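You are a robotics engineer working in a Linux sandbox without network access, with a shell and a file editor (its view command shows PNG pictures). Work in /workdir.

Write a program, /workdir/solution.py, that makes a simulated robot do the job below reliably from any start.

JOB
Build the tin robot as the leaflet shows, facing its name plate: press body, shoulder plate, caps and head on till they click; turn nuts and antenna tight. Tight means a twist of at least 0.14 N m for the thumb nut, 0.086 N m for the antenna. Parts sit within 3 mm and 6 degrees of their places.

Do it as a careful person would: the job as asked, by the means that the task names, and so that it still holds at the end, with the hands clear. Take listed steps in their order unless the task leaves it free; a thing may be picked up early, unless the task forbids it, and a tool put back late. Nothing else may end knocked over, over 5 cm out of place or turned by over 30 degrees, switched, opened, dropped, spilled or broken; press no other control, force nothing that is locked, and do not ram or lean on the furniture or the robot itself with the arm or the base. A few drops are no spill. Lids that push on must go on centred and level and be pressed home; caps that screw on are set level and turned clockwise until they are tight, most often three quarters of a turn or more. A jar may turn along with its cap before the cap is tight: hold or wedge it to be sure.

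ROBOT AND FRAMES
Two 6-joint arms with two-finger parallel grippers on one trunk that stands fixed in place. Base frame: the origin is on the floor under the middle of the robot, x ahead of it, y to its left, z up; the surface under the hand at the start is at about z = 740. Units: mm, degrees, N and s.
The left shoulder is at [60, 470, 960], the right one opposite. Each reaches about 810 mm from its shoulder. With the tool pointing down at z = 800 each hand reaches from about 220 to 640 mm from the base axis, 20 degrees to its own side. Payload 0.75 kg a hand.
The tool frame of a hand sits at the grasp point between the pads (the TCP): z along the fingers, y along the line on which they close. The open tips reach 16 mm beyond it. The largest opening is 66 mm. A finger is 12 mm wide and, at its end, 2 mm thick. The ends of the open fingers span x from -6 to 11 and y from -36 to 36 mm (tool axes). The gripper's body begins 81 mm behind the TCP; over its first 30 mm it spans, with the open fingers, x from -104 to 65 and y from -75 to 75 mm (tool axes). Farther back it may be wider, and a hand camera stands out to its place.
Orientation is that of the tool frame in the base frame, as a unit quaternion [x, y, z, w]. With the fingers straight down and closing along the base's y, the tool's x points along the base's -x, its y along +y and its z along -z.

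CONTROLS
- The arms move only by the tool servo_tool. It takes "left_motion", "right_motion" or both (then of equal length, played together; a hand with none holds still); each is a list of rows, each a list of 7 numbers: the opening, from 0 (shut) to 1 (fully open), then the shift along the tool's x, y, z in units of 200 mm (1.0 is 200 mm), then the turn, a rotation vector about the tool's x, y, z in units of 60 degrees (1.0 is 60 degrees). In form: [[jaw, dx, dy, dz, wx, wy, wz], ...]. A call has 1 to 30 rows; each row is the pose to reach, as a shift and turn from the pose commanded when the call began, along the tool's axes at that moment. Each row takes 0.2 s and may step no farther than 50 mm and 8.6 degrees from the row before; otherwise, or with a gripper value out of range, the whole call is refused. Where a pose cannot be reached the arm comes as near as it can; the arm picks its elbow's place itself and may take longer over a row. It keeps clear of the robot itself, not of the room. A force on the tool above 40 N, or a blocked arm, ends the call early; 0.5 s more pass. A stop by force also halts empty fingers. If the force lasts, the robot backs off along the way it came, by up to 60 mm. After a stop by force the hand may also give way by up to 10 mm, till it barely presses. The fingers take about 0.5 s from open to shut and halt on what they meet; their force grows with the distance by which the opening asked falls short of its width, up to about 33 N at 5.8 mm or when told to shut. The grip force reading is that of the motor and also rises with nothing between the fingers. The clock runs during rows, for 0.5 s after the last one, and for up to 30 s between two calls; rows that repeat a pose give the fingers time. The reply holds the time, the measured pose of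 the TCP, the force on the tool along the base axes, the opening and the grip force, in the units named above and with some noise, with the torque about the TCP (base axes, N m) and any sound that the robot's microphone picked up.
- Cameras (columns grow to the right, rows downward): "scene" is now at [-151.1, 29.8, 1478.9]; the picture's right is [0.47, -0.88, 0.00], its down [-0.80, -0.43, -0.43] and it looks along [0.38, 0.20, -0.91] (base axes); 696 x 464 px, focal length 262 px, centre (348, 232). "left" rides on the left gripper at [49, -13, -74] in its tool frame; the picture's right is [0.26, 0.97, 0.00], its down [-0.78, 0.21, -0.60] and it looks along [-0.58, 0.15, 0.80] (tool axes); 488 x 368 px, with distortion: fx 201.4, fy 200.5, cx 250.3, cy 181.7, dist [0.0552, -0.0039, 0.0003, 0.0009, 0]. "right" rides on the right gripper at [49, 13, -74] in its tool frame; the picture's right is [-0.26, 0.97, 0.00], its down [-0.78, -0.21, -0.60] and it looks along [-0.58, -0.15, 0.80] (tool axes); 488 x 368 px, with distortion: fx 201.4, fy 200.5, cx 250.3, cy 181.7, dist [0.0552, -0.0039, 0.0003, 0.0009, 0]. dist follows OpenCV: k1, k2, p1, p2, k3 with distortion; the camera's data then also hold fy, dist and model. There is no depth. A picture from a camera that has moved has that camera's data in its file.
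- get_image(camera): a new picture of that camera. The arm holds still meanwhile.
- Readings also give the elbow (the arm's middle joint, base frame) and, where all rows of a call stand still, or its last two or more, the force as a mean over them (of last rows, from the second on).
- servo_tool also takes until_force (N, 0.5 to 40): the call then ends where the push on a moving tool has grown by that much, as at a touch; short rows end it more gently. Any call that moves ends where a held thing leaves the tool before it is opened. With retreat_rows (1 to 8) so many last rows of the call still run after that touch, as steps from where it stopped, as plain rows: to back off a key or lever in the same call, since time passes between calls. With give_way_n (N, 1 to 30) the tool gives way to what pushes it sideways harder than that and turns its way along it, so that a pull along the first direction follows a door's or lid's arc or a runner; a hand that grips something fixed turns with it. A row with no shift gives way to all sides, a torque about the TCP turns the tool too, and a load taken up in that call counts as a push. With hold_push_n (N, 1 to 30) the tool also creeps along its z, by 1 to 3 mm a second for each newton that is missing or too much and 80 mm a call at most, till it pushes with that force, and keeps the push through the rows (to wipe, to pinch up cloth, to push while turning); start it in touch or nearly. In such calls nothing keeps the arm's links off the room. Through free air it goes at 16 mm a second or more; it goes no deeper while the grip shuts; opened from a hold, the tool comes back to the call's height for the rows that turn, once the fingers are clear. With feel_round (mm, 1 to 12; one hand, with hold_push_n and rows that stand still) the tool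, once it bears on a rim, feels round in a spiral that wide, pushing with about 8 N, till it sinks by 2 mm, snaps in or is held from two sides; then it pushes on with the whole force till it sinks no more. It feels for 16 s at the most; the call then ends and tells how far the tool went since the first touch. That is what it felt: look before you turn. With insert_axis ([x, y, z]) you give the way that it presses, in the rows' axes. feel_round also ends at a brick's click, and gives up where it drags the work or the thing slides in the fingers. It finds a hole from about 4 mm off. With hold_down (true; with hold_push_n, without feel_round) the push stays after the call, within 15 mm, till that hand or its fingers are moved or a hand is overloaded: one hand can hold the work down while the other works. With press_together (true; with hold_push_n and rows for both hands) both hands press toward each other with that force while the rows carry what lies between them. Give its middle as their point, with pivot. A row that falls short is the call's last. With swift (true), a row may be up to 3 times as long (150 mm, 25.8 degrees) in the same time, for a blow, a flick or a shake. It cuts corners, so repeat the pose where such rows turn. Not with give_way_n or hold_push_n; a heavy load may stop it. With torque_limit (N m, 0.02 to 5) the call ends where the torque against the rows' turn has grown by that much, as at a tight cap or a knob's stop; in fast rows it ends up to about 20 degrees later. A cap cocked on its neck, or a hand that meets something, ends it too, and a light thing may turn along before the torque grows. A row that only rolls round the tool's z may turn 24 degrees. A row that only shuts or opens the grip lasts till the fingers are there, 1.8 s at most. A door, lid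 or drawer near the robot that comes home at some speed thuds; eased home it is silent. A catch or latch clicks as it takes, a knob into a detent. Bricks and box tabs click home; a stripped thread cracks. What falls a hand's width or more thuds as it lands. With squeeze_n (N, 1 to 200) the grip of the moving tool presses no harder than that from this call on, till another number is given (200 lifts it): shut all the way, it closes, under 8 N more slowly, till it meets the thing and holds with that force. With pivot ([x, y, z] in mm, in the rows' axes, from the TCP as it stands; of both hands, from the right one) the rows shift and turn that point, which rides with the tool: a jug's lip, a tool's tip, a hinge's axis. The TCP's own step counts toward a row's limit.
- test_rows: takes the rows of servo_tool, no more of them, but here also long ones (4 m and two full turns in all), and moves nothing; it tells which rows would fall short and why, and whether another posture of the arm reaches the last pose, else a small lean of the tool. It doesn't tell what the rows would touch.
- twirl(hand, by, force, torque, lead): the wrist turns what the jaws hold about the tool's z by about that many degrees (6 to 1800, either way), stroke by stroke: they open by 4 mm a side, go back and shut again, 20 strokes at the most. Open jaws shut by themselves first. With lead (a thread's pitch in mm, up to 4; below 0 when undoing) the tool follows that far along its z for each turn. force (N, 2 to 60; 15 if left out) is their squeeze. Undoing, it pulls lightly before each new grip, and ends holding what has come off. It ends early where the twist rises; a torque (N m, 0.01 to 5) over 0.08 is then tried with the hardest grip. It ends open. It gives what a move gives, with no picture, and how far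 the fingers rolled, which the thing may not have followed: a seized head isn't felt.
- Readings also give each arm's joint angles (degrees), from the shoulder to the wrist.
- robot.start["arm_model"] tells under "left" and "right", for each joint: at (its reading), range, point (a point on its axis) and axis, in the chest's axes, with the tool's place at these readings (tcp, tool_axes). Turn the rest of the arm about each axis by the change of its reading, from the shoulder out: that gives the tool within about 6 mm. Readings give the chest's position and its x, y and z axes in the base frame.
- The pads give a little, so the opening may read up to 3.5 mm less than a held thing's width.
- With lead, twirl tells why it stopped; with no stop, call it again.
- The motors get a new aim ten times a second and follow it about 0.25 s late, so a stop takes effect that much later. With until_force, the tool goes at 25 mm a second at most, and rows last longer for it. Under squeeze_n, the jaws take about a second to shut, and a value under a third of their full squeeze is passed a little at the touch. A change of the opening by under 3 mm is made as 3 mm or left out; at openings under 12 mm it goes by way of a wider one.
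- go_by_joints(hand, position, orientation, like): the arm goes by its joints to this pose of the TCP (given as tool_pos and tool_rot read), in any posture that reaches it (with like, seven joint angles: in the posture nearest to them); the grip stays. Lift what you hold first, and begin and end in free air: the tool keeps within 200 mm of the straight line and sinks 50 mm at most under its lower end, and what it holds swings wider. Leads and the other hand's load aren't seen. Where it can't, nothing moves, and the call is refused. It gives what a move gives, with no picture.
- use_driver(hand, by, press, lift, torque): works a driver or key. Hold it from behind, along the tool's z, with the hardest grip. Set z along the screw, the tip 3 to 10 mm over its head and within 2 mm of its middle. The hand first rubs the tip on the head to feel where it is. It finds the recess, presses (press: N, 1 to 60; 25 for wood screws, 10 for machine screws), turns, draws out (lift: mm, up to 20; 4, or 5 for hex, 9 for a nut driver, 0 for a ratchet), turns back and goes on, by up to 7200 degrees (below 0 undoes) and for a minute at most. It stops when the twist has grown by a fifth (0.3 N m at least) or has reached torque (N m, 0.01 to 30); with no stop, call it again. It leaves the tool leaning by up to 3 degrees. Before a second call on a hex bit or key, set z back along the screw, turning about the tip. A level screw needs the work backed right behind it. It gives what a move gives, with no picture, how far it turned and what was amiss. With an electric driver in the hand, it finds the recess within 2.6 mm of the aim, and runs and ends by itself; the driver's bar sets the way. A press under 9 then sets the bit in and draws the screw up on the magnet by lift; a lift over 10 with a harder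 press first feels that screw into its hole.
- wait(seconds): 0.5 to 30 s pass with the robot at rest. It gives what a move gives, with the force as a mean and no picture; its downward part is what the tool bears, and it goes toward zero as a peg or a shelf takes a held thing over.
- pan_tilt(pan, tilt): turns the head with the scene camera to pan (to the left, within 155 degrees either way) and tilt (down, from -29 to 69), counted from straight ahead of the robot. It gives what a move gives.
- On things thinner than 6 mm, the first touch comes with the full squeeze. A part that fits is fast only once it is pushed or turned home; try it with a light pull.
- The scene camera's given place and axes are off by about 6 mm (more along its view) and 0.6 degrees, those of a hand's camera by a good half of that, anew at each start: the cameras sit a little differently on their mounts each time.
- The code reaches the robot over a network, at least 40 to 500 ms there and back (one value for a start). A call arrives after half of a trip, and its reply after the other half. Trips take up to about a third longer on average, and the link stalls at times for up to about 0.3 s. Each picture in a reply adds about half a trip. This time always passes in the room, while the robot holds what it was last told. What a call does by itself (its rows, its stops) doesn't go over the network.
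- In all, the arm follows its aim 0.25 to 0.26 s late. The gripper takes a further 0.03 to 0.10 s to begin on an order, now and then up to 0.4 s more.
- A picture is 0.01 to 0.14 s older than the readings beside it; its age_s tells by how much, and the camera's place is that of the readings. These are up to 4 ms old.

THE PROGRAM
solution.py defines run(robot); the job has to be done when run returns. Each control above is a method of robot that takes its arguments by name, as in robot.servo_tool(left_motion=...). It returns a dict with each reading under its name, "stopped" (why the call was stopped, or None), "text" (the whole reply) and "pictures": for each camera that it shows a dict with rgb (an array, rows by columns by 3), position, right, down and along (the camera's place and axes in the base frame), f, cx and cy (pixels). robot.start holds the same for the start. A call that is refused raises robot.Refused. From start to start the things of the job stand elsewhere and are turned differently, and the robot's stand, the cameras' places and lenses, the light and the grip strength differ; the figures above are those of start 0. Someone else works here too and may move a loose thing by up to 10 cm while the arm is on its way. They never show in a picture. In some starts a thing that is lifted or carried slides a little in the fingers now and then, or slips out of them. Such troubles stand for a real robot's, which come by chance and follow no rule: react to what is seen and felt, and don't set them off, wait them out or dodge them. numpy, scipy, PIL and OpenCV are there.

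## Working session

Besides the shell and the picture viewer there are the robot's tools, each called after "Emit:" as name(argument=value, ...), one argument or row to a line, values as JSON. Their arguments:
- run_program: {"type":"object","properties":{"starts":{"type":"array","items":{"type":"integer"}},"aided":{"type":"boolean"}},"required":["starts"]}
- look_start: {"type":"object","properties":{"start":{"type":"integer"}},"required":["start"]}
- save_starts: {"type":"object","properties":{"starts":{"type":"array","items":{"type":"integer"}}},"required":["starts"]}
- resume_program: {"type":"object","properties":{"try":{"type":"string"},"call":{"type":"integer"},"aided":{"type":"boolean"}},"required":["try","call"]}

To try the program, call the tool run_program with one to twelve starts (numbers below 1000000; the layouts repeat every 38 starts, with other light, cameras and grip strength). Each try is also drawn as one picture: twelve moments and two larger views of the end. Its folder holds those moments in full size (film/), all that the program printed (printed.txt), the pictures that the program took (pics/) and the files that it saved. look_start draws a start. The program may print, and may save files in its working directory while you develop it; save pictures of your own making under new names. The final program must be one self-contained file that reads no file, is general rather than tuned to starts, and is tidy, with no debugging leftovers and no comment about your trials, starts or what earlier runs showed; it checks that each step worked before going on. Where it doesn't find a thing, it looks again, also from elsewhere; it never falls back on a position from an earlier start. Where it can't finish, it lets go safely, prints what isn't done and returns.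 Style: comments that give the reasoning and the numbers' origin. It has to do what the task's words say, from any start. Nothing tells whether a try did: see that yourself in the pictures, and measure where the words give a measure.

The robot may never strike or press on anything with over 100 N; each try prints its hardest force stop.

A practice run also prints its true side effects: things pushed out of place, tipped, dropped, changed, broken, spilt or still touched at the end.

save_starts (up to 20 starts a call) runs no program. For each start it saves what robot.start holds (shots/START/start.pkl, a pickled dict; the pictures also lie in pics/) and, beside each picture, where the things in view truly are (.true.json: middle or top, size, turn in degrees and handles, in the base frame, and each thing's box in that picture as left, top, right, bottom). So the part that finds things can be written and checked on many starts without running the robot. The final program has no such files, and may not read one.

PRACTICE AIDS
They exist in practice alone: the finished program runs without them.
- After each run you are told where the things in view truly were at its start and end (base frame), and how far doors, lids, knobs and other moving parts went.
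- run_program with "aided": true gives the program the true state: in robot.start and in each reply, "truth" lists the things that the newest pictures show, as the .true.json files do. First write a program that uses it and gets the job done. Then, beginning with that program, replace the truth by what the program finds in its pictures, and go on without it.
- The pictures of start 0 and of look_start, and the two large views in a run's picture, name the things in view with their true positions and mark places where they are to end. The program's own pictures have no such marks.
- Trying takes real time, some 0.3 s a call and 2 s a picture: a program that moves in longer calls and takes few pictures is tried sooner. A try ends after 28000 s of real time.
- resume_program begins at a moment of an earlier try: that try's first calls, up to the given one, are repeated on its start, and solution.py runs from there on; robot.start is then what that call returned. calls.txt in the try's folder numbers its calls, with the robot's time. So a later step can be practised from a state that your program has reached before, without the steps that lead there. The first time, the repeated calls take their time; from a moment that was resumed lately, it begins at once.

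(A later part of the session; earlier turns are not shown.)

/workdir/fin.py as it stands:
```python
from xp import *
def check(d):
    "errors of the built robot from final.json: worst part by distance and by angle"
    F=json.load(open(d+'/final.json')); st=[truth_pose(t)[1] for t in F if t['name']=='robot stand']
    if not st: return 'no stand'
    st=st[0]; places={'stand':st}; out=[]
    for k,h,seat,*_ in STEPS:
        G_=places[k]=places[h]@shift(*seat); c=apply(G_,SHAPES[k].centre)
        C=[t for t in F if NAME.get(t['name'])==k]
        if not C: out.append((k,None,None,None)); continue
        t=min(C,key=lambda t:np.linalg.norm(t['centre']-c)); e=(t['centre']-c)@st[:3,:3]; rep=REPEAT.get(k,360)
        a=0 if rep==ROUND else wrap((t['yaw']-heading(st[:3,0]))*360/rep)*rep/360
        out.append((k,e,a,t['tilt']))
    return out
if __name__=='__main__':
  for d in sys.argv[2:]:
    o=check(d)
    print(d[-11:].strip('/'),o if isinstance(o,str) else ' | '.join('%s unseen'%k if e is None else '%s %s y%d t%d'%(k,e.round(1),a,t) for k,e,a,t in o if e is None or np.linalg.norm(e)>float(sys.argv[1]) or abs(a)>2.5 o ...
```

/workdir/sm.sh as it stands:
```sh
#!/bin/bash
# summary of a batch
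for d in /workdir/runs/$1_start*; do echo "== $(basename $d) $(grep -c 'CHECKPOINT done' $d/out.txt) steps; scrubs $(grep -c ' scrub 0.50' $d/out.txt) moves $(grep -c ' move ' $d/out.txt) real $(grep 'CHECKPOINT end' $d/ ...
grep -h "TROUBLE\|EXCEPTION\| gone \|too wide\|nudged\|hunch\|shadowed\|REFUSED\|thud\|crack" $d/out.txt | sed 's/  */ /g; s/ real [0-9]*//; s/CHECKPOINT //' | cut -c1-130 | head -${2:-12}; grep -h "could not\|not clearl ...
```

```bash
cd /workdir && ./sm.sh 065 2>&1 | head -200
```

```text
== 065_start44 20 steps; scrubs 0 moves 39 real 2617
454 TROUBLE the body is not where it was
587 nudged key -0.76 [ 0. -0.22 -2.25 0.04 0.67 -0.27] [ 6.6 -3.2 -3. ]
1061 nudged head 0.42 [-0.19 -0.13 0. -0.27 0.84 -4.16] [ 4.9 -3.8 -0.4]
1071 nudged arm 0.70 [ 0.96 -0.36 0. 0.99 -0.1 2.53] [ 2. -5.8 -1.3]
065_start44 leg [-43.9   0.    0.3] y0 t0 | hip unseen | nut unseen | nut unseen | motor unseen | key [-0.2 -0.8 -0.8] y0 t3 | arm [-1.3 -2.4  1. ] y-1 t1
== 065_start68 13 steps; scrubs 0 moves 24 real 2826
404 TROUBLE the fingers shut to 0.0 mm on the body
412 TROUBLE the body is not where it was
661 >> servo_tool heard: thud | stopped in row 4 (left hand): the held thing left the tool; the commanded pose is now the measured
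661 TROUBLE the left arm was stopped: stopped in row 4 (left hand): the held thing left the tool; the commanded pose is now the me
739 TROUBLE the arm was not found
816 TROUBLE the arm was not found
888 TROUBLE the arm was not found
965 TROUBLE the arm was not found
1041 TROUBLE the arm was not found
1118 TROUBLE the arm was not found
1190 TROUBLE the arm was not found
1263 TROUBLE the arm was not found
Giving up, as it failed 9 times over. Not done: arm, cap, cap, ring, head, crown, antenna.
065_start68 nut unseen | nut unseen | motor unseen | key [ 0.2 -1.2 -0.8] y0 t3 | panel unseen | arm [-103.1   -0.7    1. ] y0 t1 | cap [-490.   185.3 -176.7] y0 t0 | cap [-594.   185.3 -176.7] y0 t0 | ring [-357.1   79.2 -160.5] y0 t0 | head [-377.   272.  -177.5] y133 t90 | crown [-389.2   29.7 -2
== 065_start74 20 steps; scrubs 0 moves 42 real 2965
72 too wide 54.80
105 shadowed antenna [592.2 126.48 747.31]
427 TROUBLE the left arm was stopped: stopped in row 8 (left hand): the force on the tool passed its limit at 48 N (the readings a
437 TROUBLE the left arm was stopped: stopped in row 9 (left hand): the force on the tool passed its limit at 45 N (the readings a
447 TROUBLE the left arm was stopped: stopped in row 8 (left hand): the force on the tool passed its limit at 47 N (the readings a
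456 TROUBLE no hand can get at the body
476 TROUBLE the fingers shut to 0.0 mm on the body
485 TROUBLE the body is not where it was
660 TROUBLE the key does not go in
978 TROUBLE a straight move is out of reach of the left arm
1121 nudged head 0.55 [-0.06 0.1 0. -0.25 0.32 -5. ] [-0.4 0.5 7.1]
065_start74 leg [-43.1  -0.    0.3] y0 t0 | nut unseen | nut unseen | motor unseen | key [ 1.3 -1.5 -0.8] y0 t3
== 065_start83 20 steps; scrubs 0 moves 38 real 2795
496 TROUBLE the body does not go in
639 TROUBLE the left arm was stopped: stopped in row 3 (left hand): the held thing left the tool; the commanded pose is now the me
1073 nudged head 0.47 [-0.07 -0.03 0. -1.46 -1.16 -3.24] [-5.8 5.5 1.1]
065_start83 nut unseen | nut unseen | motor unseen | key [ 0.1 -1.2 -0.8] y-2 t3 | arm [-1.3 -1.6  1. ] y0 t1 | head unseen | antenna unseen
```

```bash
cd /workdir && wc -l src/*.py && cat src/a_geom.py src/b_parts.py
```

```text
   221 src/a_geom.py
   130 src/b_parts.py
   363 src/c_vision.py
   111 src/d_kin.py
   236 src/e_arm.py
   305 src/f_scene.py
   442 src/g_find.py
   435 src/h_handle.py
   584 src/i_build.py
   170 src/j_job.py
  2997 total
import math
from functools import cache, cached_property
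from itertools import islice, product

import cv2
import numpy as np
from scipy import ndimage
from scipy.spatial import ConvexHull
from scipy.spatial.distance import cdist
from scipy.spatial.transform import Rotation

# ---------------------------------------------------------------------------
# Poses: 4 x 4 matrices in mm; angles in degrees unless a name says otherwise.
# ---------------------------------------------------------------------------

X, Y, Z = np.eye(3)
RAD = math.pi / 180


def unit(v):
    return np.asarray(v, float) / (np.linalg.norm(v) + 1e-12)


def wrap(angle):
    return (angle + 180) % 360 - 180


def shift(x=0.0, y=0.0, z=0.0):
    T = np.eye(4)
    T[:3, 3] = x, y, z
    return T


def turn(axis, angle):
    T = np.eye(4)
    T[:3, :3] = cv2.Rodrigues(unit(axis) * (angle * RAD))[0]
    return T


def pose(position, axes):
    T = np.eye(4)
    T[:3, :3] = axes[:3, :3]
    T[:3, 3] = position
    return T


def inv(T):
    return pose(-T[:3, :3].T @ T[:3, 3], T[:3, :3].T)


def apply(T, points):
    return np.asarray(points, float) @ T[:3, :3].T + T[:3, 3]


def from_step(d):
    """The pose for six numbers: a shift in mm and a rotation vector in degrees."""
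    return pose(d[:3], cv2.Rodrigues(np.asarray(d[3:], float) * RAD)[0])


def to_step(T):
    return np.r_[T[:3, 3], Rotation.from_matrix(T[:3, :3]).as_rotvec(degrees=True)]


def adjoint(T):
    """Carries a small step from the frame T into the frame that T is given in."""
    R = T[:3, :3]
    A = np.zeros((6, 6))
    A[:3, :3] = A[3:, 3:] = R
    A[:3, 3:] = np.cross(T[:3, 3], R.T).T * RAD
    return A


def blend(A, B, t):
    return A @ from_step(t * to_step(inv(A) @ B))


def heading(v):
    return math.degrees(math.atan2(v[1], v[0]))


def angle_between(a, b):
    return math.degrees(math.acos(np.clip(unit(a) @ unit(b), -1, 1)))


# ---------------------------------------------------------------------------
# Shapes: a part is a union of convex solids, with flat marks on their faces.
# ---------------------------------------------------------------------------

def circle(r, n=24):
    a = (np.arange(n) + 0.5) * 2 * math.pi / n
    # The polygon is a little larger than the circle, so that their mean widths agree.
    return np.c_[np.cos(a), np.sin(a)] * r * (math.pi / n) / math.sin(math.pi / n)


def rect(w, d, r=0.0):
    signs = [(1, 1), (-1, 1), (-1, -1), (1, -1)]
    if r <= 0:
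        return np.array(signs) * [w / 2, d / 2]
    return np.array([[sx * (w / 2 - r) + r * math.cos(a), sy * (d / 2 - r) + r * math.sin(a)]
                     for k, (sx, sy) in enumerate(signs) for a in (k * 90 + np.array([0, 30, 60, 90])) * RAD])


class Solid:
    """A convex solid, lofted through level outlines [(z, points), ...] from the bottom up.

    `outline` and `crease` tell how much its outline and its inner edges count in a fit."""

    def __init__(self, levels, colour, at=np.eye(4), crease=0.5, outline=1.0, hides=True):
        self.colour, self.hides = colour, hides
        V = apply(at, np.concatenate([np.c_[p, np.full(len(p), z)] for z, p in levels]))
        m, n = len(levels), len(levels[0][1])
        faces = [[i * n + k, i * n + (k + 1) % n, (i + 1) * n + (k + 1) % n, (i + 1) * n + k]
                 for i in range(m - 1) for k in range(n)]
        faces += [list(range(n))[::-1], list(range((m - 1) * n, m * n))]
        normals = np.array([unit(np.cross(V[f], V[f[1:] + f[:1]]).sum(0)) for f in faces])
        normals *= np.sign(np.linalg.det(at))
        self.vertices, self.faces = V, faces
        self.planes = np.c_[normals, -(V @ normals.T).max(0)]
        sides = {}
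        for j, f in enumerate(faces):
            for a, b in zip(f, f[1:] + f[:1]):
                sides.setdefault((min(a, b), max(a, b)), []).append(j)
        self.ends = V[np.array(list(sides))]
        self.sides = self.planes[np.array(list(sides.values()))]
        sharp = (self.sides[:, 0, :3] * self.sides[:, 1, :3]).sum(1) < math.cos(50 * RAD)
        self.weights = np.c_[np.full(len(sharp), outline), crease * sharp]


class Mark:
    """A hole or a printed figure on a face: a convex outline in the x-y plane of `at`, seen from +z.

    With weight 0 it only counts where areas of colour are compared."""

    def __init__(self, points, colour, at, weight=1.0):
        self.colour, self.film = colour, Solid([(-0.3, points), (0.3, points)], colour, at)
        self.vertices = apply(at, np.c_[points, np.zeros(len(points))])
        self.ends = np.stack([self.vertices, np.roll(self.vertices, -1, 0)], 1)
        # Its plane is put 15 mm out, so that it only counts when it is not seen at a grazing angle.
        self.sides = np.tile(np.r_[at[:3, 2], -at[:3, 2] @ at[:3, 3] - 15], (len(points), 2, 1))
        self.weights = np.tile([0, weight], (len(points), 1))


def box(w, d, z0, z1, colour, x=0.0, y=0.0, corner=0.0, **kw):
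    outline = rect(w, d, corner) + [x, y]
    return Solid([(z0, outline), (z1, outline)], colour, **kw)


def lathe(profile, colour, x=0.0, y=0.0, n=24, **kw):
    return Solid([(z, circle(r, n) + [x, y]) for z, r in profile], colour, **kw)


def rod(diameter, z0, z1, colour, x=0.0, y=0.0, **kw):
    return lathe([(z0, diameter / 2), (z1, diameter / 2)], colour, x, y, **kw)


def ball(diameter, z, colour, **kw):
    a = np.array([-75, -45, -15, 15, 45, 75]) * RAD
    return lathe(list(zip(z + 0.51 * diameter * np.sin(a), 0.51 * diameter * np.cos(a))), colour, n=12, **kw)


class Shape:
    def __init__(self, *items):
        self.solids = [s for s in items if isinstance(s, Solid) and s.hides]
        self.films = [s.film for s in items if isinstance(s, Mark)]
        self.vertices = np.concatenate([s.vertices for s in items])
        self.low, self.high = self.vertices.min(0), self.vertices.max(0)
        self.centre = (self.low + self.high) / 2
        self.radius = np.linalg.norm(self.vertices - self.centre, axis=1).max()
        self.planes = np.concatenate([s.planes for s in self.solids])
        self.first_planes = np.cumsum([0] + [len(s.planes) for s in self.solids[:-1]])
        self.solid_colours = np.array([s.colour for s in self.solids])
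        self.ends, self.sides, self.weights = (np.concatenate([getattr(s, k) for s in items])
                                               for k in ('ends', 'sides', 'weights'))
        each = [len(s.ends) for s in items]
        self.middles = np.repeat([s.vertices.mean(0) for s in items], each, axis=0)
        self.colours = np.repeat([s.colour for s in items], each)
        self.printed = np.repeat([isinstance(s, Mark) for s in items], each)

    @cached_property
    def painted(self):
        """The shape with its marks as thin solids, so that rays see them."""
        return Shape(*self.solids, *self.films)

    @cached_property
    def balls(self):
        """Balls of 5 mm radius that fill the shape roughly, for when it is carried."""
        spans = [np.linspace(a + 4, b - 4, int((b - a) / 11) + 1) if b - a > 11 else [(a + b) / 2]
                 for a, b in zip(self.low, self.high)]
        grid = np.stack(np.meshgrid(*spans), -1).reshape(-1, 3)
        grid = grid[self.gaps(grid, np.zeros(len(grid))) < 4]
        return np.c_[grid, np.full(len(grid), 5.0)]

    def gaps(self, points, radii):
        """How far each ball is from the shape at the least; 30 stands for more."""
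        gaps = np.full(len(points), 30.0)
        outside = np.linalg.norm(np.maximum(np.maximum(self.low - points, points - self.high), 0), axis=1)
        near = np.flatnonzero(outside - radii < 30)
        if len(near):
            heights = points[near] @ self.planes[:, :3].T + self.planes[:, 3]
            nearest = np.maximum.reduceat(heights, self.first_planes, axis=1).min(1)
            gaps[near] = np.minimum(np.where(outside[near] > 0, np.maximum(nearest, outside[near]), nearest) - radii[near], 30)
        return gaps

    def edge_weights(self, eye):
        facing = self.sides @ np.r_[eye, 1] > 0
        return self.weights[:, 0] * (facing[:, 0] != facing[:, 1]) + self.weights[:, 1] * facing.all(1)

    def cast(self, eye, rays, margin=0.0):
        """For unit rays from the eye: the distance to the first solid (inf if none) and its colour."""
        depth, colour = np.full(len(rays), np.inf), np.zeros(len(rays), int)
        to_centre = self.centre - eye
        near = np.flatnonzero(to_centre @ to_centre - (rays @ to_centre) ** 2 < (self.radius + abs(margin)) ** 2)
        if len(near):
            rate = rays[near] @ self.planes[:, :3].T
            rate[np.abs(rate) < 1e-9] = 1e-9
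            t = (margin - self.planes @ np.r_[eye, 1]) / rate
            enter = np.maximum.reduceat(np.where(rate < 0, t, 0), self.first_planes, axis=1)
            leave = np.minimum.reduceat(np.where(rate > 0, t, np.inf), self.first_planes, axis=1)
            enter[enter >= leave] = np.inf
            depth[near], colour[near] = enter.min(1), self.solid_colours[enter.argmin(1)]
        return depth, colour


# ---------------------------------------------------------------------------
# The parts, as measured in close pictures. Each frame has its origin in the
# middle of the part's bottom, z up, the robot's front toward -y and its key
# side toward +x. Outlines are up to 0.8 mm under size, as the edges are bevelled.
# ---------------------------------------------------------------------------

TABLE, RED, BLUE, YELLOW, ORANGE, BLACK, STEEL, CREAM, WOOD, HOLE, FINGER = range(11)
BRASS = YELLOW      # The cameras can not tell the two apart.
TABLE_Z = 740.0
PIXEL_CENTRE = 0.5
EDGE_NOISE = 1.0
SWELL, SLIDE = 0.4, 0.15
FOUND = 0.4
FRONT, REAR, RIGHT, LEFT, UNDER = turn(X, 90), turn(X, -90), turn(Y, 90), turn(Y, -90), turn(X, 180)
BOTH = (-1, 1)


def hole(diameter, x, y, z, weight=1.0):
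    return Mark(circle(diameter / 2, 16), HOLE, shift(x, y, z), weight)


def wall(w, d, z0, z1, x, y):
    return box(w, d, z0, z1, BLUE, x, y, crease=0, outline=0)


def claw():
    a = np.array([-50, -20, 20, 60, 90, 120, 160, 200, 230]) * RAD
    outline = np.c_[np.cos(a), np.sin(a)] * 13.8 + [0, -65.4]
    return Solid([(5, outline), (11, outline)], RED, crease=0, outline=0.3)


def dome(radius, z0, z1):
    a = np.array([0, 20, 40, 60, 80]) * RAD
    return [(0, radius)] + list(zip(z0 + (z1 - z0) * np.sin(a), radius * np.cos(a)))


def finger(side):
    """A finger with its pad at y = 0, in the tool's axes: a wedge, the bulge of its hinge, and its root."""
    mirror = np.diag([1.0, side, 1, 1])

    def section(x0, x1, y0, y1):
        return np.array([[x1, y1], [x0, y1], [x0, y0], [x1, y0]])

    root = section(-23, 24, 7.3, 25.8)
    return Shape(Solid([(-55, section(-26, 23, 6.8, 31)), (16.2, section(-1.3, 8.6, 0, 1.8))], FINGER, mirror, crease=0),
                 rod(19, 12, 25.8, FINGER, at=mirror @ shift(18, 0, -49.5) @ REAR, n=20, crease=0),
                 Solid([(-85, root), (-55, root)], FINGER, mirror, crease=0, outline=0))


FINGERS = {side: finger(side) for side in BOTH}
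PALM = Shape(box(74, 150, -115, -81, FINGER), box(70, 50, -140, -81, FINGER, x=-69), box(70, 70, -220, -115, FINGER),
             box(30, 50, -100, -68, FINGER, x=50))
# The robot's own deck in the base frame, as far as test_rows reports it.
DECK = Shape(box(600, 1200, 0, 837, BLACK, x=-121))
# The leaflet leans back by 30 degrees from its foot line, which lies along y; its prop is behind it.
LEAFLET = Shape(Solid([(0, rect(230, 440) + [110, 0]), (270, rect(8, 440) + [154, 0])], CREAM))
SHAPES = {
    'stand': Shape(box(129.1, 99.2, 2.5, 14.7, BLACK, corner=2, crease=0.3),
                   *[rod(5.6, 15, 100, STEEL, s * 22, 6, n=12) for s in BOTH],
                   *[rod(4.5, 15, 24, STEEL, s * 22, -18, n=12, outline=0.5) for s in BOTH]),
    'foot': Shape(box(31.4, 56.4, 0.6, 16, RED, corner=4.7), hole(7, 0, 11.6, 16), Mark(circle(3.5, 16), HOLE, shift(0, 11.6, 0.6) @ UNDER),
                  *[Mark(rect(22, 3), STEEL, shift(0, y, 16.3)) for y in (-9, -15, -21)]),
    'leg': Shape(rod(24, 0.5, 46, STEEL, crease=1), hole(6.7, 0, 0, 46), Mark(circle(3.35, 16), HOLE, shift(0, 0, 0.5) @ UNDER)),
    'hip': Shape(box(80, 56, 0, 4.3, YELLOW, corner=1), box(69, 45.1, 4.3, 11, YELLOW),
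                 *[Mark(circle(3.35, 16), HOLE, shift(s * 22) @ face) for s in BOTH for face in (shift(0, 0, 11), UNDER)]),
    'nut': Shape(rod(19.4, 0.4, 14, BRASS), hole(6.5, 0, 0, 14), Mark(circle(3.25, 16), HOLE, shift(0, 0, 0.4) @ UNDER)),
    'body': Shape(box(80, 56, 0, 72, BLUE, corner=3, hides=False), wall(74, 50, 26, 45.4, 0, 0), wall(74, 8.5, 45, 65, 0, -20.4),
                  *[wall(78, 3.8, 0, 72, 0, s * 26) for s in BOTH], *[wall(3.8, 54, 0, 72, s * 38, 0) for s in BOTH],
                  Mark(rect(12.6, 12.6), BRASS, shift(40, 3.8, 47.5) @ RIGHT), Mark(rect(12, 12), BLACK, shift(40.2, 3.8, 47.5) @ RIGHT, 0),
                  Mark(rect(40, 13), STEEL, shift(0, -28, 13.5) @ FRONT, 0), Mark(rect(44, 27), HOLE, shift(0, -28, 46.5) @ FRONT, 0),
                  Mark(rect(72.2, 48.4), BLUE, shift(0, 0, 72), 0.5), Mark(rect(72.2, 48.4), BLUE, UNDER, 0.5)),
    'motor': Shape(box(35.2, 25.3, 0.2, 34, BRASS), Mark(np.array([[2, -6], [14.2, 0], [2, 6]]), RED, shift(0, 0, 34)),
                   Mark(rect(5.7, 5.7), HOLE, shift(17.7, 0, 18.5) @ RIGHT),
                   Mark(circle(10), STEEL, shift(-6.2, -12.8, 18.8) @ FRONT, 0), Mark(circle(5.8), RED, shift(9.3, -12.8, 11) @ FRONT, 0)),
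    'key': Shape(box(25.4, 36, -1.9, 1.9, STEEL, corner=9.4, at=FRONT), box(42, 3.6, -1.8, 1.8, STEEL, x=-33.7)),
    'panel': Shape(box(55.8, 3.8, 0, 35.2, CREAM),
                   *[Mark(rect(6.4, 6.4), colour, shift(x, -2, 8.8) @ FRONT)
                     for x, colour in ((-13.3, RED), (-4.4, YELLOW), (13.3, BLUE))]),
    'rack': Shape(box(149.8, 44, 0, 14, WOOD, corner=1), box(7.5, 13.6, 14, 26.6, WOOD, 12.2, crease=0.2, outline=0.3)),
    'shoulder': Shape(box(124, 56, 6.2, 11.8, RED, corner=5), box(72, 48, 0, 6.2, RED, outline=0.3, crease=0),
                      *[box(8, 8, 11.8, 27.6, STEEL, s * 52) for s in BOTH],
                      *[rod(5.2, 27.6, 35.4, STEEL, s * 52, n=12) for s in BOTH],
                      rod(18.5, 11.8, 21.1, STEEL), box(11.8, 11.8, 21.1, 32.8, STEEL)),
    'arm': Shape(box(20.8, 22.7, 0, 15.8, BLUE, corner=2.8), Mark(rect(8.9, 8.9), HOLE, shift(0, 0, 15.8)),
                 rod(14.3, 11.4, 54, STEEL, at=shift(0, 0, 8) @ FRONT, n=12, outline=0.4, crease=0), claw()),
    'cap': Shape(lathe(dome(10.5, 8.4, 15.8), YELLOW, crease=0), Mark(circle(3, 16), HOLE, UNDER, 0.5)),
    'ring': Shape(rod(29.8, 0.6, 10, BLACK), Mark(circle(10), BLACK, shift(0, 0, 10)), hole(19, 0, 0, 10.2, 0)),
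    'head': Shape(box(47.8, 41.6, 0, 37, BLUE, corner=4.5), rod(5.3, 37, 54.8, STEEL, n=12),
                  *[rod(13.1, 23.9, 26.9, RED, at=shift(0, 0, 20.3) @ side, n=16) for side in (LEFT, RIGHT)],
                  *[Mark(circle(5.5, 12), YELLOW, shift(s * 11, -20.8, 24) @ FRONT, 0) for s in BOTH],
                  Mark(rect(28, 7), HOLE, shift(0, -20.8, 8.5) @ FRONT, 0), Mark(rect(12.6, 12.6), HOLE, UNDER, 0.5)),
    'crown': Shape(lathe([(0, 15.7), (8.4, 15.7), (10, 13.8)], ORANGE), hole(6.1, 0, 0, 10), Mark(circle(3.05, 16), HOLE, UNDER)),
    'antenna': Shape(rod(17.4, 0.3, 13.6, STEEL), rod(2.8, 13.6, 38, STEEL, n=8, crease=0), ball(9.4, 41, RED),
                     Mark(circle(3.3, 16), HOLE, UNDER)),
}

TWINS = ('foot', 'leg', 'nut', 'arm', 'cap')
RACKED = {'key': (55, 0, 23), 'panel': (-39.5, 0, 4)}       # Where these two stand in the rack's slot.
# After how many degrees about its z a part looks the same again; ROUND parts are tried in steps of 15.
ROUND = 15
REPEAT = {'stand': 360, 'leg': ROUND, 'nut': ROUND, 'cap': ROUND, 'ring': ROUND, 'crown': ROUND, 'antenna': ROUND,
          'hip': 180, 'shoulder': 180}
ENDS_ALIKE = ('leg', 'nut', 'ring')
SWINGING = ('head', 'arm')      # Their square holes leave them some 5 degrees of play each way.
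# The directions of each part that can be upward as it lies on the table, first the one in which such a kit is
# laid out. The antenna's ball sinks by 8 degrees, and the head can also lie aslant on its rod's tip.
RESTS = {'stand': [Z], 'rack': [Z], 'foot': [Z, -Z, X, -X], 'leg': [Z, Y], 'hip': [Z, -Z], 'nut': [Z, Y],
         'body': [Y, Z, -Y, -Z, X, -X], 'motor': [Z, Y, -Y, X, -X, -Z], 'key': [Y], 'panel': [-Y, Y, Z],
         'shoulder': [Z], 'arm': [Z, -Z], 'cap': [Z, Y, -Z], 'ring': [Z, Y], 'crown': [Z, -Z, Y],
         'head': [Y, -Y, Z, X, -X] + [unit(up) for s in BOTH for up in ((0, s, -1.02), (s, 0, -1.19))],
         'antenna': [turn(X, -8)[:3, 1], Z]}


def resting(shape, up):
    """The pose of a shape on the table, with its direction `up` upward and its middle over the origin."""
    R = turn(np.cross(up, Z) if abs(up[2]) < 0.9999 else X, angle_between(up, Z))
    # The outlines of standing parts begin just above their bottoms, where the edges are bevelled.
    bottom = 0 if up[2] > 0.999 and shape.low[2] >= 0 else apply(R, shape.vertices)[:, 2].min()
    return shift(*-apply(R, shape.centre)[:2], TABLE_Z - bottom) @ R


def settled(shape, P):
    """Where a part comes to rest when it is let go at P: one that leans a little rocks upright."""
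    up = P[2, :3]
    if not 0.9 < up[2] < 0.9999:
        return P
    R = turn(np.cross(P[:3, 2], Z), angle_between(up, Z)) @ P
    return pose([*P[:2, 3], TABLE_Z], R)
```

```bash
cd /workdir && cat src/h_handle.py
```

```text
# ---------------------------------------------------------------------------
# Picking parts up and setting them down, till the left hand holds one as it is to go on.
# ---------------------------------------------------------------------------

PAD = np.array([3.0, 0.0, 12.2])    # The middle of the pads in the tool's axes, 4 mm from the fingertips.
STEEPEST = 56                       # With more lean than this, the cameras come down to the table.


class Grip:
    """Two faces to take a part by. A grip that isn't `final` only serves to move or turn the part.

    A `flat` grip is for a thin part that has fallen over: the fingertips' corners take it by its edges.
    With it, the part has to be let go `short` of its place, as the fingers are in the way."""

    def __init__(self, centre, axis, width, final=True, room=22.0, pad=PAD, flat=False, short=0.0):
        self.centre, self.axis, self.width, self.final = np.array(centre, float), axis, width, final
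        self.room, self.pad, self.flat, self.short = room, pad, flat, short


ON_AXIS = PAD * [0, 1, 1]           # What is to be twirled has to sit on the wrist's axis.
GRIPS = {
    # A rod slips out of the narrow fingertips when the stand is slid, so it is taken 16 mm deeper, and aslant.
    'stand': [Grip((s * 22, 6, 41), X, 5.6, room=14, pad=PAD - 16 * Z) for s in BOTH],
    'foot': [Grip((0, 0, 9), Y, 56.4), Grip((0, 0, 9), X, 31.4, False)],
    'leg': [Grip((0, 0, 36), X, 24), Grip((0, 0, 41), X, 24, False, pad=PAD + 1.5 * Z)],
    'hip': [Grip((0, 0, 9.8), Y, 45.1, room=12), Grip((0, 0, 2.5), Y, 56, False)],
    'nut': [Grip((0, 0, 8.5), X, 19.4, pad=ON_AXIS)],
    # The body lies on its only side that is narrow enough for the fingers, so it is turned by a side wall.
    'body': [Grip((0, 0, 62), Y, 56)] + [Grip((x, y, z), X, 4, False, 18) for y, z, x in product((-12, 12), (66, 6), (-38, 38))],
    'motor': [Grip((0, 0, 30), X, 35.2), Grip((0, 0, 30), Y, 25.3), Grip((0, 0, 17), X, 35.2, False),
              Grip((0, 0, 17), Y, 25.3, False)],
    # Held at the outer end of its wing, the key leaves room for a hand that leans over the body.
    'key': [Grip((2, 0, 4), Y, 3.8), Grip((6, 0, 9), Y, 3.8), Grip((0, 0, 10), X, 25.4, room=14, flat=True, short=11.5)],
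    'panel': [Grip((0, 0, 30), Y, 3.8), Grip((0, 0, 29), X, 55.8, flat=True)],
    'shoulder': [Grip((0, 0, 29), Y, 11.8), Grip((0, 0, 29), X, 11.8)],
    'arm': [Grip((0, 0, 8.5), X, 20.8), Grip((0, -30, 8), X, 14.3, False)],
    'cap': [Grip((0, 0, 6.5), X, 21)],
    'ring': [Grip((0, 0, 6), X, 29.8)],
    # The pads have to cover the head's round ears, or they slide off them.
    # Lying, it can also be taken by its top and bottom, above its rod.
    'head': [Grip((0, 0, 28), Y, 41.6), Grip((0, 0, 20.3), X, 53.8, False, pad=PAD - 5 * Z)]
    + [Grip((*spot, 18.5), Z, 37, False) for spot in ((0, 11), (0, -11), (12, 0), (-12, 0))],
    'crown': [Grip((0, 0, 6), X, 31.4), Grip((0, 0, 3.5), X, 31.4, False)],
    'antenna': [Grip((0, 0, 8.5), X, 17.4, pad=ON_AXIS)],
}


class Grasp:
    """A grip with a direction for the hand; H is the tool's pose in the part's frame.

    The hand is spun about the part's z, skewed off the faces, and tilted about the line that it shuts on.
    A slewed grasp is also turned off the faces about the direction `up`; it only serves to fetch a far part nearer."""

    def __init__(self, grip, spin, tilt, skew=0, slew=0, up=Z, room=None):
        self.grip, self.spin, self.tilt, self.skew, self.slew = grip, spin, tilt, skew, slew
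        pole = X if grip.axis is Z else Z
        self.across = turn(pole, spin)[:3, :3] @ grip.axis
        axes = turn(up, slew)[:3, :3] @ np.c_[np.cross(self.across, -pole), self.across, -pole]
        self.H = pose(grip.centre, axes) @ turn(X, skew) @ turn(Y, tilt) @ shift(*-grip.pad)
        self.gape = min(grip.width / math.cos(slew * RAD) + (room or grip.room) + 0.3 * abs(slew), Arm.FULL)


@cache
def grasps(kind):
    spins = range(0, 360, ROUND if REPEAT.get(kind) == ROUND or kind == 'stand' else 180)
    # What stands in the rack can't be turned, but has some play in its slot; a skew gives 20 mm more reach.
    skews = (0, -6, 6) if kind in RACKED else (0,)
    tilts = [*range(-170, 181, 10), -55, -45, 45, 55]
    return [Grasp(grip, spin, tilt, skew) for grip in GRIPS[kind] for spin in spins for tilt in tilts for skew in skews
            if not grip.flat or abs(tilt) >= 40 and not skew]


class Handler(Finder):
    BACK = 45.0     # The hand looks from this far before a grasp, and leaves by as much.

    def tool_for(self, P, grasp):
        """The tool's pose for a grasp, lifted where a fingertip would come within 1.3 mm of the table."""
        T = P @ grasp.H
        lowest = apply(T, [(x, y * grasp.grip.width / 2, 16.2) for x in (-1.3, 8.6) for y in BOTH])[:, 2].min()
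        return raised(T, np.clip(TABLE_Z + 1.3 - lowest, 0, 7 if grasp.grip.flat else 3))

    def room(self, arm, part, P, grasp, obstacles):
        """The readings for a grasp of the part at P, and the least gap on the way in; None if it can't be done."""
        T = self.tool_for(P, grasp)
        q = arm.posture(T)
        if q is None:
            return None
        way = [q] + [arm.posture(U, q, 2.0) for U in (T @ shift(0, 0, -20), T @ shift(0, 0, -self.BACK), raised(T, 30))]
        if any(p is None for p in way):
            return None
        gape = grasp.gape
        balls = np.concatenate([arm.balls(p, gape) for p in way[:3]])
        if balls[:, 2].min() < TABLE_Z + 1.5 or part.shape.gaps(apply(inv(P), balls[:, :3]), balls[:, 3]).min() < 0:
            return None
        # The fingertips may come close to the table; for this test they are lifted off it.
        balls[:, 2] = np.maximum(balls[:, 2], np.where(balls[:, 3] < 5, TABLE_Z + 12, 0))
        gap = self.gaps(arm, balls, obstacles, ()).min()
        return (q, gap) if gap > 2.5 else None

    def holds(self, arm, part, P, obstacles, options):
        """Yields those of the grasps that the arm can take the part by, with their costs; upright and near ones first."""
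        if not options:
            return
        tools = P @ np.array([g.H for g in options])
        wrists = tools[:, :3, 3] - tools[:, :3, 2] * arm.linkage.hand - arm.linkage.shoulder
        lean, span = np.degrees(np.arccos(np.clip(-tools[:, 2, 2], -1, 1))), np.linalg.norm(wrists, axis=1)
        # The camera is best on the shoulder's side of the hand, where the wrist's roll is in its middle.
        roll = np.abs(wrap(np.degrees(np.arctan2(-tools[:, 1, 0], -tools[:, 0, 0]) - np.arctan2(wrists[:, 1], wrists[:, 0]))))
        costs = lean + 0.1 * roll + 0.3 * np.maximum(span - 560, 0) + 0.2 * np.maximum(300 - span, 0)
        costs += [6 * abs(grasp.skew) + abs(grasp.slew) + 3 * GRIPS[part.kind].index(grasp.grip)
                  + 100 * grasp.grip.flat for grasp in options]
        for k in np.argsort(costs):
            if lean[k] < STEEPEST and span[k] < 605 and abs(tools[k, 2, 1]) < 0.2:
                found = self.room(arm, part, P, options[k], obstacles)
                if found:
                    yield costs[k] + 3 * max(10 - found[1], 0), options[k]

    def best_holds(self, arm, part, obstacles, options, count=8):
        return sorted(islice(self.holds(arm, part, part.T, obstacles, options), count), key=lambda hold: hold[0])

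    def spots(self, part, arm, obstacles):
        """Free places on the table for the part: near it, and well within the left arm's reach."""
        grid = np.stack(np.meshgrid(np.arange(200, 720, 15.0), np.arange(-600, 850, 15.0)), -1).reshape(-1, 2)
        radius = np.linalg.norm(np.sort(part.shape.high - part.shape.low)[1:]) / 2
        grid = grid[self.beyond_table(grid) < -min(radius, 35) - 20]
        P, gaps = np.c_[grid, np.full(len(grid), TABLE_Z + 10)], np.full(len(grid), 30.0)
        for T, shape in obstacles:
            gaps = np.minimum(gaps, shape.gaps(apply(inv(T), P), np.full(len(P), radius)))
        reach, own = (np.linalg.norm(grid - a.linkage.shoulder[:2], axis=1) for a in (self.left, arm))
        costs = (0.15 * np.linalg.norm(grid - part.centre[:2], axis=1) - 2 * gaps + np.maximum(reach - 520, 0)
                 + 0.5 * np.maximum(320 - reach, 0) + 0.3 * np.maximum(own - 560, 0))
        chosen = []
        for k in np.argsort(costs):
            if gaps[k] > 10 and own[k] < 720 and all(np.linalg.norm(grid[k] - spot) > 35 for spot in chosen):
                chosen.append(grid[k])
                if len(chosen) == 30:
                    break
        return chosen

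    def places(self, arm, part, grasp, up, spot, obstacles):
        """Yields the poses in which the arm can set the part down from this grasp, with `up` upward."""
        if grasp.H[:3, 2] @ up > -math.cos(STEEPEST * RAD):
            return
        options = []
        for yaw in range(0, 360, 20):
            P = shift(*spot) @ turn(Z, yaw) @ resting(part.shape, up)
            T = P @ grasp.H
            if np.linalg.norm(T[:3, 3] - T[:3, 2] * arm.linkage.hand - arm.linkage.shoulder) < 605:
                q = arm.posture(T)
                if q is not None:
                    options.append((abs(q[3]) + 0.3 * abs(q[5]) + 2 * max(45 - q[2], 0) + max(30 - q[4], 0), yaw, P))
        for _, _, P in sorted(options)[:10]:
            found = self.room(arm, part, P, grasp, obstacles)
            if found and found[1] > 6:
                yield P

    def next_move(self, part, finals, keep_out=(), ignored=()):
        """The arm and the grasp for the part's next move, and where to set it down (None: it stays in the hand).

        `finals` are the grasps that the part can go on with. With `keep_out`, it only has to leave those shapes.
        Returns None if no move gains anything."""
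        obstacles = self.obstacles([part, part.host, *ignored])
        if not keep_out:
            for _, grasp in self.best_holds(self.left, part, obstacles, finals):
                return self.left, grasp, None
        up, later, every = part.T[2, :3], self.obstacles([part]) + list(keep_out), grasps(part.kind)
        righting = [grasp for grasp in every if grasp.H[2, 2] < -math.cos(52 * RAD)]

        def upright(grasp, lean=40):
            # Where the hand would have to lean by over 45 degrees, the part is set down aslant and rocks upright.
            way = -grasp.H[:3, 2]
            return turn(np.cross(Z, way), angle_between(way, Z) - lean)[:3, 2] if way[2] < 0.7 else Z

        def can(arms, P, options):
            return any(next(self.holds(arm, part, P, later, options), None) for arm in arms)

        def nearer(P):
            reach, was = (np.linalg.norm((T[:3, 3] - self.left.linkage.shoulder)[:2]) for T in (P, part.T))
            return up[2] < 0.9 or bool(keep_out) or reach < was - 40 or can([self.left], P, every[::7]) and not can([self.left], part.T, every)

        # In the order of how much a move gains: which grasps serve, which way is up then, and what must hold there.
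        aims = [(righting, upright, lambda P: can([self.left], P, finals)), (righting, upright, nearer)]
        if part.kind in RACKED and up[2] < 0.9:
            aims = [(every, lambda grasp: up, lambda P: can([self.left], P, finals))]
        if up[2] < -0.5:
            # What lies upside down is first set on its side; what can't stand there, aslant on an edge, to tip upright.
            lean = 52 if len(RESTS[part.kind]) == 2 else 40
            aims.append(([g for g in every if 0.5 < g.H[2, 2] < 0.65], lambda grasp: upright(grasp, lean), lambda P: True))
        if up[2] < 0.9:
            aims.append((every, lambda grasp: up, lambda P: can(self.arms, P, righting)))
        slewed = (Grasp(g.grip, g.spin, g.tilt, 0, slew, up) for g in every for slew in (0, -15, 15, -30, 30, -45, 45)
                  if abs(g.across @ up) < 0.1 and g.H[:3, 2] @ up < -0.5 and (part.kind not in RACKED or not slew) and part.host is None)
        aims.append((slewed, lambda grasp: up, lambda P: can(self.arms, P, righting)))
        for options, upward, serves in aims:
            options = list(options)
            picks = [(cost, arm, grasp) for arm in self.arms for cost, grasp in self.best_holds(arm, part, obstacles, options)]
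            # A hand that leans reaches farther, so such grasps are tried too, after the best.
            picks += [(cost + 100, arm, grasp) for arm in self.arms for cost, grasp in
                      self.best_holds(arm, part, obstacles, [g for g in options if abs(g.tilt) >= 30], 4)]
            spots = {arm: self.spots(part, arm, later) for arm in {pick[1] for pick in picks}}
            for first, last in ((0, 4), (4, 30)):
                for _, arm, grasp in sorted(picks, key=lambda pick: pick[0]):
                    for spot in spots[arm][first:last]:
                        tries = 1 if REPEAT.get(part.kind) == ROUND and upward(grasp) is Z else 5
                        for P in islice(self.places(arm, part, grasp, upward(grasp), spot, later), tries):
                            if serves(settled(part.shape, P)):
                                return arm, grasp, P
        return None

    def sight(self, arm, part, search):
        """Measures a loose part from where the hand is."""
        self.belief.loosen(part.guess, [1, 1, 0, 0, 0, 1.5] if part.host is None else np.full(6, 0.3))
        together = [part] + [other for other in self.parts if other.root is part.root and other is not part]
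        if self.look([arm], together, reaches=(8, 4, 2), search=search)[part] < FOUND + 0.1:
            if part.built and part.host:
                raise Trouble('the %s is not seen in its place' % part.kind)
            self.seek(arm, part)
        part.doubted = False

    def close_on(self, arm, part, grasp):
        """Grips the part. Returns False, with the hand still empty, if the part isn't where it was."""
        planned, grip = part.T, grasp.grip
        self.park(arm.other)
        self.travel(arm, arm.posture(self.tool_for(planned, grasp) @ shift(0, 0, -self.BACK), None, 0.5), Arm.FULL)
        for search in (24, 0, 0):
            before = part.T
            self.sight(arm, part, search)
            T = self.tool_for(part.T, grasp)
            if (np.linalg.norm(part.centre - apply(planned, part.shape.centre)) > 25
                    or not self.room(arm, part, part.T, grasp, self.obstacles([part, part.host]))):
                return False
            change = to_step(inv(before) @ part.T)
            if np.linalg.norm(change[:3]) < 3 and np.linalg.norm(change[3:]) < 6:
                break
            arm.glide(T @ shift(0, 0, -35))
        part.ups = RESTS[part.kind]
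        # On a part that lies flat, the fingertips brush the table.
        T = raised(T, -2 * grip.flat)
        arm.land(T @ shift(0, 0, -30), T, 5, grasp.gape, not grip.flat)
        miss = to_step(inv(T) @ arm.T)
        note('  grasp miss', miss, arm.force, arm.bias)
        if miss[2] < -4 - grip.flat:
            arm.glide(T @ shift(0, 0, -self.BACK))
            raise Trouble('the fingers met something on the way to the %s' % part.kind)
        arm.grip(0)
        for height in (2, 4):
            # Fingers that stay too wide have caught a wider step of the part, just below the grip.
            if arm.opening > grip.width + 1.5 and not grasp.slew and not grip.flat:
                note('  too wide', arm.opening)
                arm.grip(grasp.gape)
                arm.land(raised(T, height + 8), raised(T, height), 3)
                arm.grip(0)
        # The pads give, so the opening reads up to 3.5 mm under the width.
        if not max(grip.width - 5, 0.3) < arm.opening < (grasp.gape - 3 if grasp.slew else grip.width + 1.5):
            width = arm.opening
            arm.grip(grasp.gape)
            arm.glide(arm.T @ shift(0, 0, -self.BACK))
            raise Trouble('the fingers shut to %.1f mm on the %s' % (width, part.kind))
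        return True

    def pick(self, arm, part, grasp):
        part.misses += 1
        if not self.close_on(arm, part, grasp):
            return False
        # The shutting fingers centre the part and square it up.
        held, grip = inv(arm.T) @ part.T, grasp.grip
        middle, across = apply(held, grip.centre), held[:3, :3] @ grasp.across
        squared = turn(np.cross(across, Y), angle_between(across, Y) * (0.6 if grasp.slew and grip.width > 5 else 1))
        held = shift(middle[0], 0, middle[2]) @ squared @ shift(*-middle) @ held
        self.put(part, arm, held, [1.2, 0.3, 0.8, 1.5, 2, 1], grip.pad)
        arm.grasp, arm.stops = grasp, 0
        arm.glide(raised(arm.T, 30), step=10)
        self.gauge([arm], part)
        part.misses = 0
        return True

    def empty(self, arm):
        width = arm.grasp.grip.width
        return arm.opening < max(min(width - 6, 0.7 * width), 0.3)

    def gauge(self, viewers, part, beside=(), enough=0.62):
        """Measures how the part sits in the hand. Till `enough` of its edges are found, it tries slides and swings."""
        arm = part.host
        if self.empty(arm):
            raise Trouble('the %s has left the fingers' % part.kind)
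        if arm.grasp.slew:
            return
        for viewer in viewers:
            viewer.shoot()
        self.belief.loosen(part.guess, [0.6, 0.1, 0.6, 0.5, 1, 0.3])
        start, results = self.belief.save(), []
        slides = [(0, 0, 0)] + [(x, z, a) for a in (0, -12, 12) for x, z in ((0, 4), (4, 2), (-4, 2), (0, 8), (0, -4))]
        for x, z, angle in slides:
            self.belief.restore(start)
            if results:
                self.belief.loosen(part.guess, [2, 0.5, 2, 2, 6, 2])
                part.guess.move([x, 0, z, 0, angle, 0])
            results.append((self.fit(viewers, [part, *beside], (8, 4, 2))[part], self.belief.save()))
            if results[-1][0] > enough:
                break
            if len(results) == 1 and part in self.hidden:
                return
        found, best = max(results, key=lambda result: result[0] + 0.08 * (result is results[0]))
        self.belief.restore(best)
        note('  in hand', to_step(arm.grasp.H @ inv(arm.T) @ part.T), arm.opening)
        # Against a background of its own colour a part shows few edges, so one that was seen before is given more credit.
        if found < (0.75 * FOUND if beside else FOUND):
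            raise Trouble('the %s is not seen in the fingers' % part.kind)

    def let_go(self, arm, gape, back):
        arm.grip(gape)
        arm.glide(arm.T @ shift(0, 0, -back), step=12)

    def lowered(self, arm, P):
        """The part's pose P, turned about the upright so that the hand keeps the heading that was planned for it."""
        M = P @ arm.grasp.H @ inv(arm.T) @ arm.held.T @ inv(P)
        middle = shift(*apply(P, arm.held.shape.centre))
        return middle @ turn(Z, heading([M[0, 0] + M[1, 1], M[1, 0] - M[0, 1]])) @ inv(middle) @ P

    def feel_down(self, arm):
        """Lowers a part that sits in the fingers nobody knows how, till it keeps the soft arm from following."""
        top, part = arm.T, arm.held
        for depth in range(4, 60, 4):
            arm.glide(raised(top, -depth), step=4)
            if arm.T[2, 3] > top[2, 3] - depth + 3:
                break
        note('  felt down', depth, arm.force)
        self.lose(part)
        self.let_go(arm, arm.opening + 20, self.BACK)

    def set_down(self, arm, P):
        part = arm.held
        self.park(arm.other)
        start = arm.posture(raised(self.lowered(arm, P) @ inv(part.T) @ arm.T, 25), None, 0.5)
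        if start is None:
            raise Trouble('the %s can not be set down as it is held' % part.kind)
        self.travel(arm, start)
        try:
            self.gauge([arm], part)
        except Trouble:
            if not self.empty(arm):
                self.feel_down(arm)
            raise
        P = self.lowered(arm, P)
        T = P @ inv(part.T) @ arm.T
        # It is aimed 1 mm into the table, so that the part surely stands before the fingers open.
        arm.land(raised(T, 15), raised(T, -1), 3, free=False)
        note('  set down miss', to_step(inv(T) @ arm.T), arm.force)
        P = shift(*((part.centre - apply(P, part.shape.centre)) * [1, 1, 0])) @ P
        self.lay(part, settled(part.shape, P), 2, 3 + abs(arm.grasp.slew) / 2)
        self.let_go(arm, arm.grasp.gape, self.BACK)
        if 0.17 < part.T[2, 2] < (1.1 if part.kind in RACKED else 0.9):
            point = part.centre
            self.lose(part)
            self.inspect(point)
            if not part.guess:
                raise Trouble('the %s was not seen again after it tipped over' % part.kind)

    def put_away(self, arm):
        """Sets down what the hand holds, with as little turning as may be."""
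        part, obstacles = arm.held, self.obstacles()
        ups = sorted([Z, *RESTS[part.kind]], key=lambda up: -up @ part.T[2, :3])
        for up, spot in product(ups, self.spots(part, arm, obstacles)):
            for P in self.places(arm, part, arm.grasp, up, spot, obstacles):
                return self.set_down(arm, P)
        raise Trouble('there is no place to set the %s down' % part.kind)

    def shove(self, point, radius):
        """Pushes a thing that can't be made out or gripped with the fingertips, so that it comes to lie in the open."""
        obstacles, options = self.obstacles(), []
        for arm, yaw in product(self.arms, range(0, 360, 30)):
            frame = shift(*point[:2], TABLE_Z) @ turn(Z, yaw)
            end = apply(frame, [[30 + radius, 0, 10]])
            if arm.held or self.beyond_table(end[0]) > -40:
                continue
            crowded = -min(shape.gaps(apply(inv(T), end), np.array([radius]))[0] for T, shape in obstacles)
            # Chance keeps a second try from being the same as the first.
            cost = 2 * crowded + 0.3 * abs(np.linalg.norm(end - arm.linkage.shoulder) - 480) + 30 * np.random.random()
            # The fingertips pass 6 mm over the table, or as far over the stand's plate.
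            for height, half, pitch, lean in product((6, 21), (0, 180), (0, -20, 20, -40, 40), (0, -25, 25)):
                hand = shift(0, 0, height) @ turn(X, lean) @ downward(np.zeros(3), half, pitch) @ shift(-3.6, 0, -16.2)
                path = [frame @ shift(x, 0, z) @ hand for x, z in ((-radius - 12, 60), (-radius - 12, 0), (0, 0), (30, 0), (20, 60))]
                options.append((cost + abs(pitch) + abs(lean) + 3 * height, arm, path))
        for _, arm, path in sorted(options, key=lambda option: option[0]):
            way = [arm.posture(T) for T in path]
            if all(q is not None and np.abs(q - way[0]).max() < 50 for q in way) and all(
                    self.gaps(arm, arm.balls(q, 12), obstacles, ()).min() > 2 for q in way):
                note('shove', arm.side, point, path[3][:3, 3] - path[2][:3, 3], path[2][:3, 2:])
                self.park(arm.other)
                self.travel(arm, way[0], 12)
                arm.glide(*path[1:], step=8)
                return

    def loose(self):
        return [part for part in self.parts if part.host is None and not part.built and part.kind != 'rack']

    def upright_grasps(self, part):
        return [g for g in grasps(part.kind) if g.grip.final and not g.tilt]

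    def make_room(self, part, finals, keep_out):
        """Moves away a loose neighbour that keeps the hands from the part. Returns False if there is none."""
        others = [other for other in self.loose() if other is not part]
        move = self.next_move(part, finals, keep_out, others)
        hands_room = [(shift(*part.centre[:2], TABLE_Z), Shape(rod(360, 0, 100, BLACK)))]
        for other in others if move else []:
            if not self.room(move[0], part, part.T, move[1], [(other.T, other.shape)]):
                note('blocker', other.kind, other.centre)
                self.fetch(other, self.upright_grasps(other), [*keep_out, *hands_room], False)
                return True
        return False

    def fetch(self, part, finals, keep_out=(), may_clear=True):
        """Moves the part till the left hand holds it by a final grasp, or till it has left the shapes `keep_out`."""
        for _ in range(8):
            stubborn = part.misses > 2 and part.host is None
            move = None if stubborn else self.next_move(part, finals, keep_out)
            if move is None:
                if may_clear and not stubborn and self.make_room(part, finals, keep_out):
                    continue
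                if part.host is None:
                    self.lose(part)
                    self.shove(part.whence, part.shape.radius)
                    part.misses = 0
                raise Trouble('no hand can get at the %s' % part.kind)
            arm, grasp, place = move
            note('move', part.kind, arm.side, grasp.grip.centre, grasp.spin, grasp.tilt, grasp.slew, part.centre, place is not None and place[:3, 3])
            if self.pick(arm, part, grasp):
                if place is None:
                    return
                self.set_down(arm, place)
                if keep_out:
                    return
        raise Trouble('the %s could not be brought to hand' % part.kind)
```

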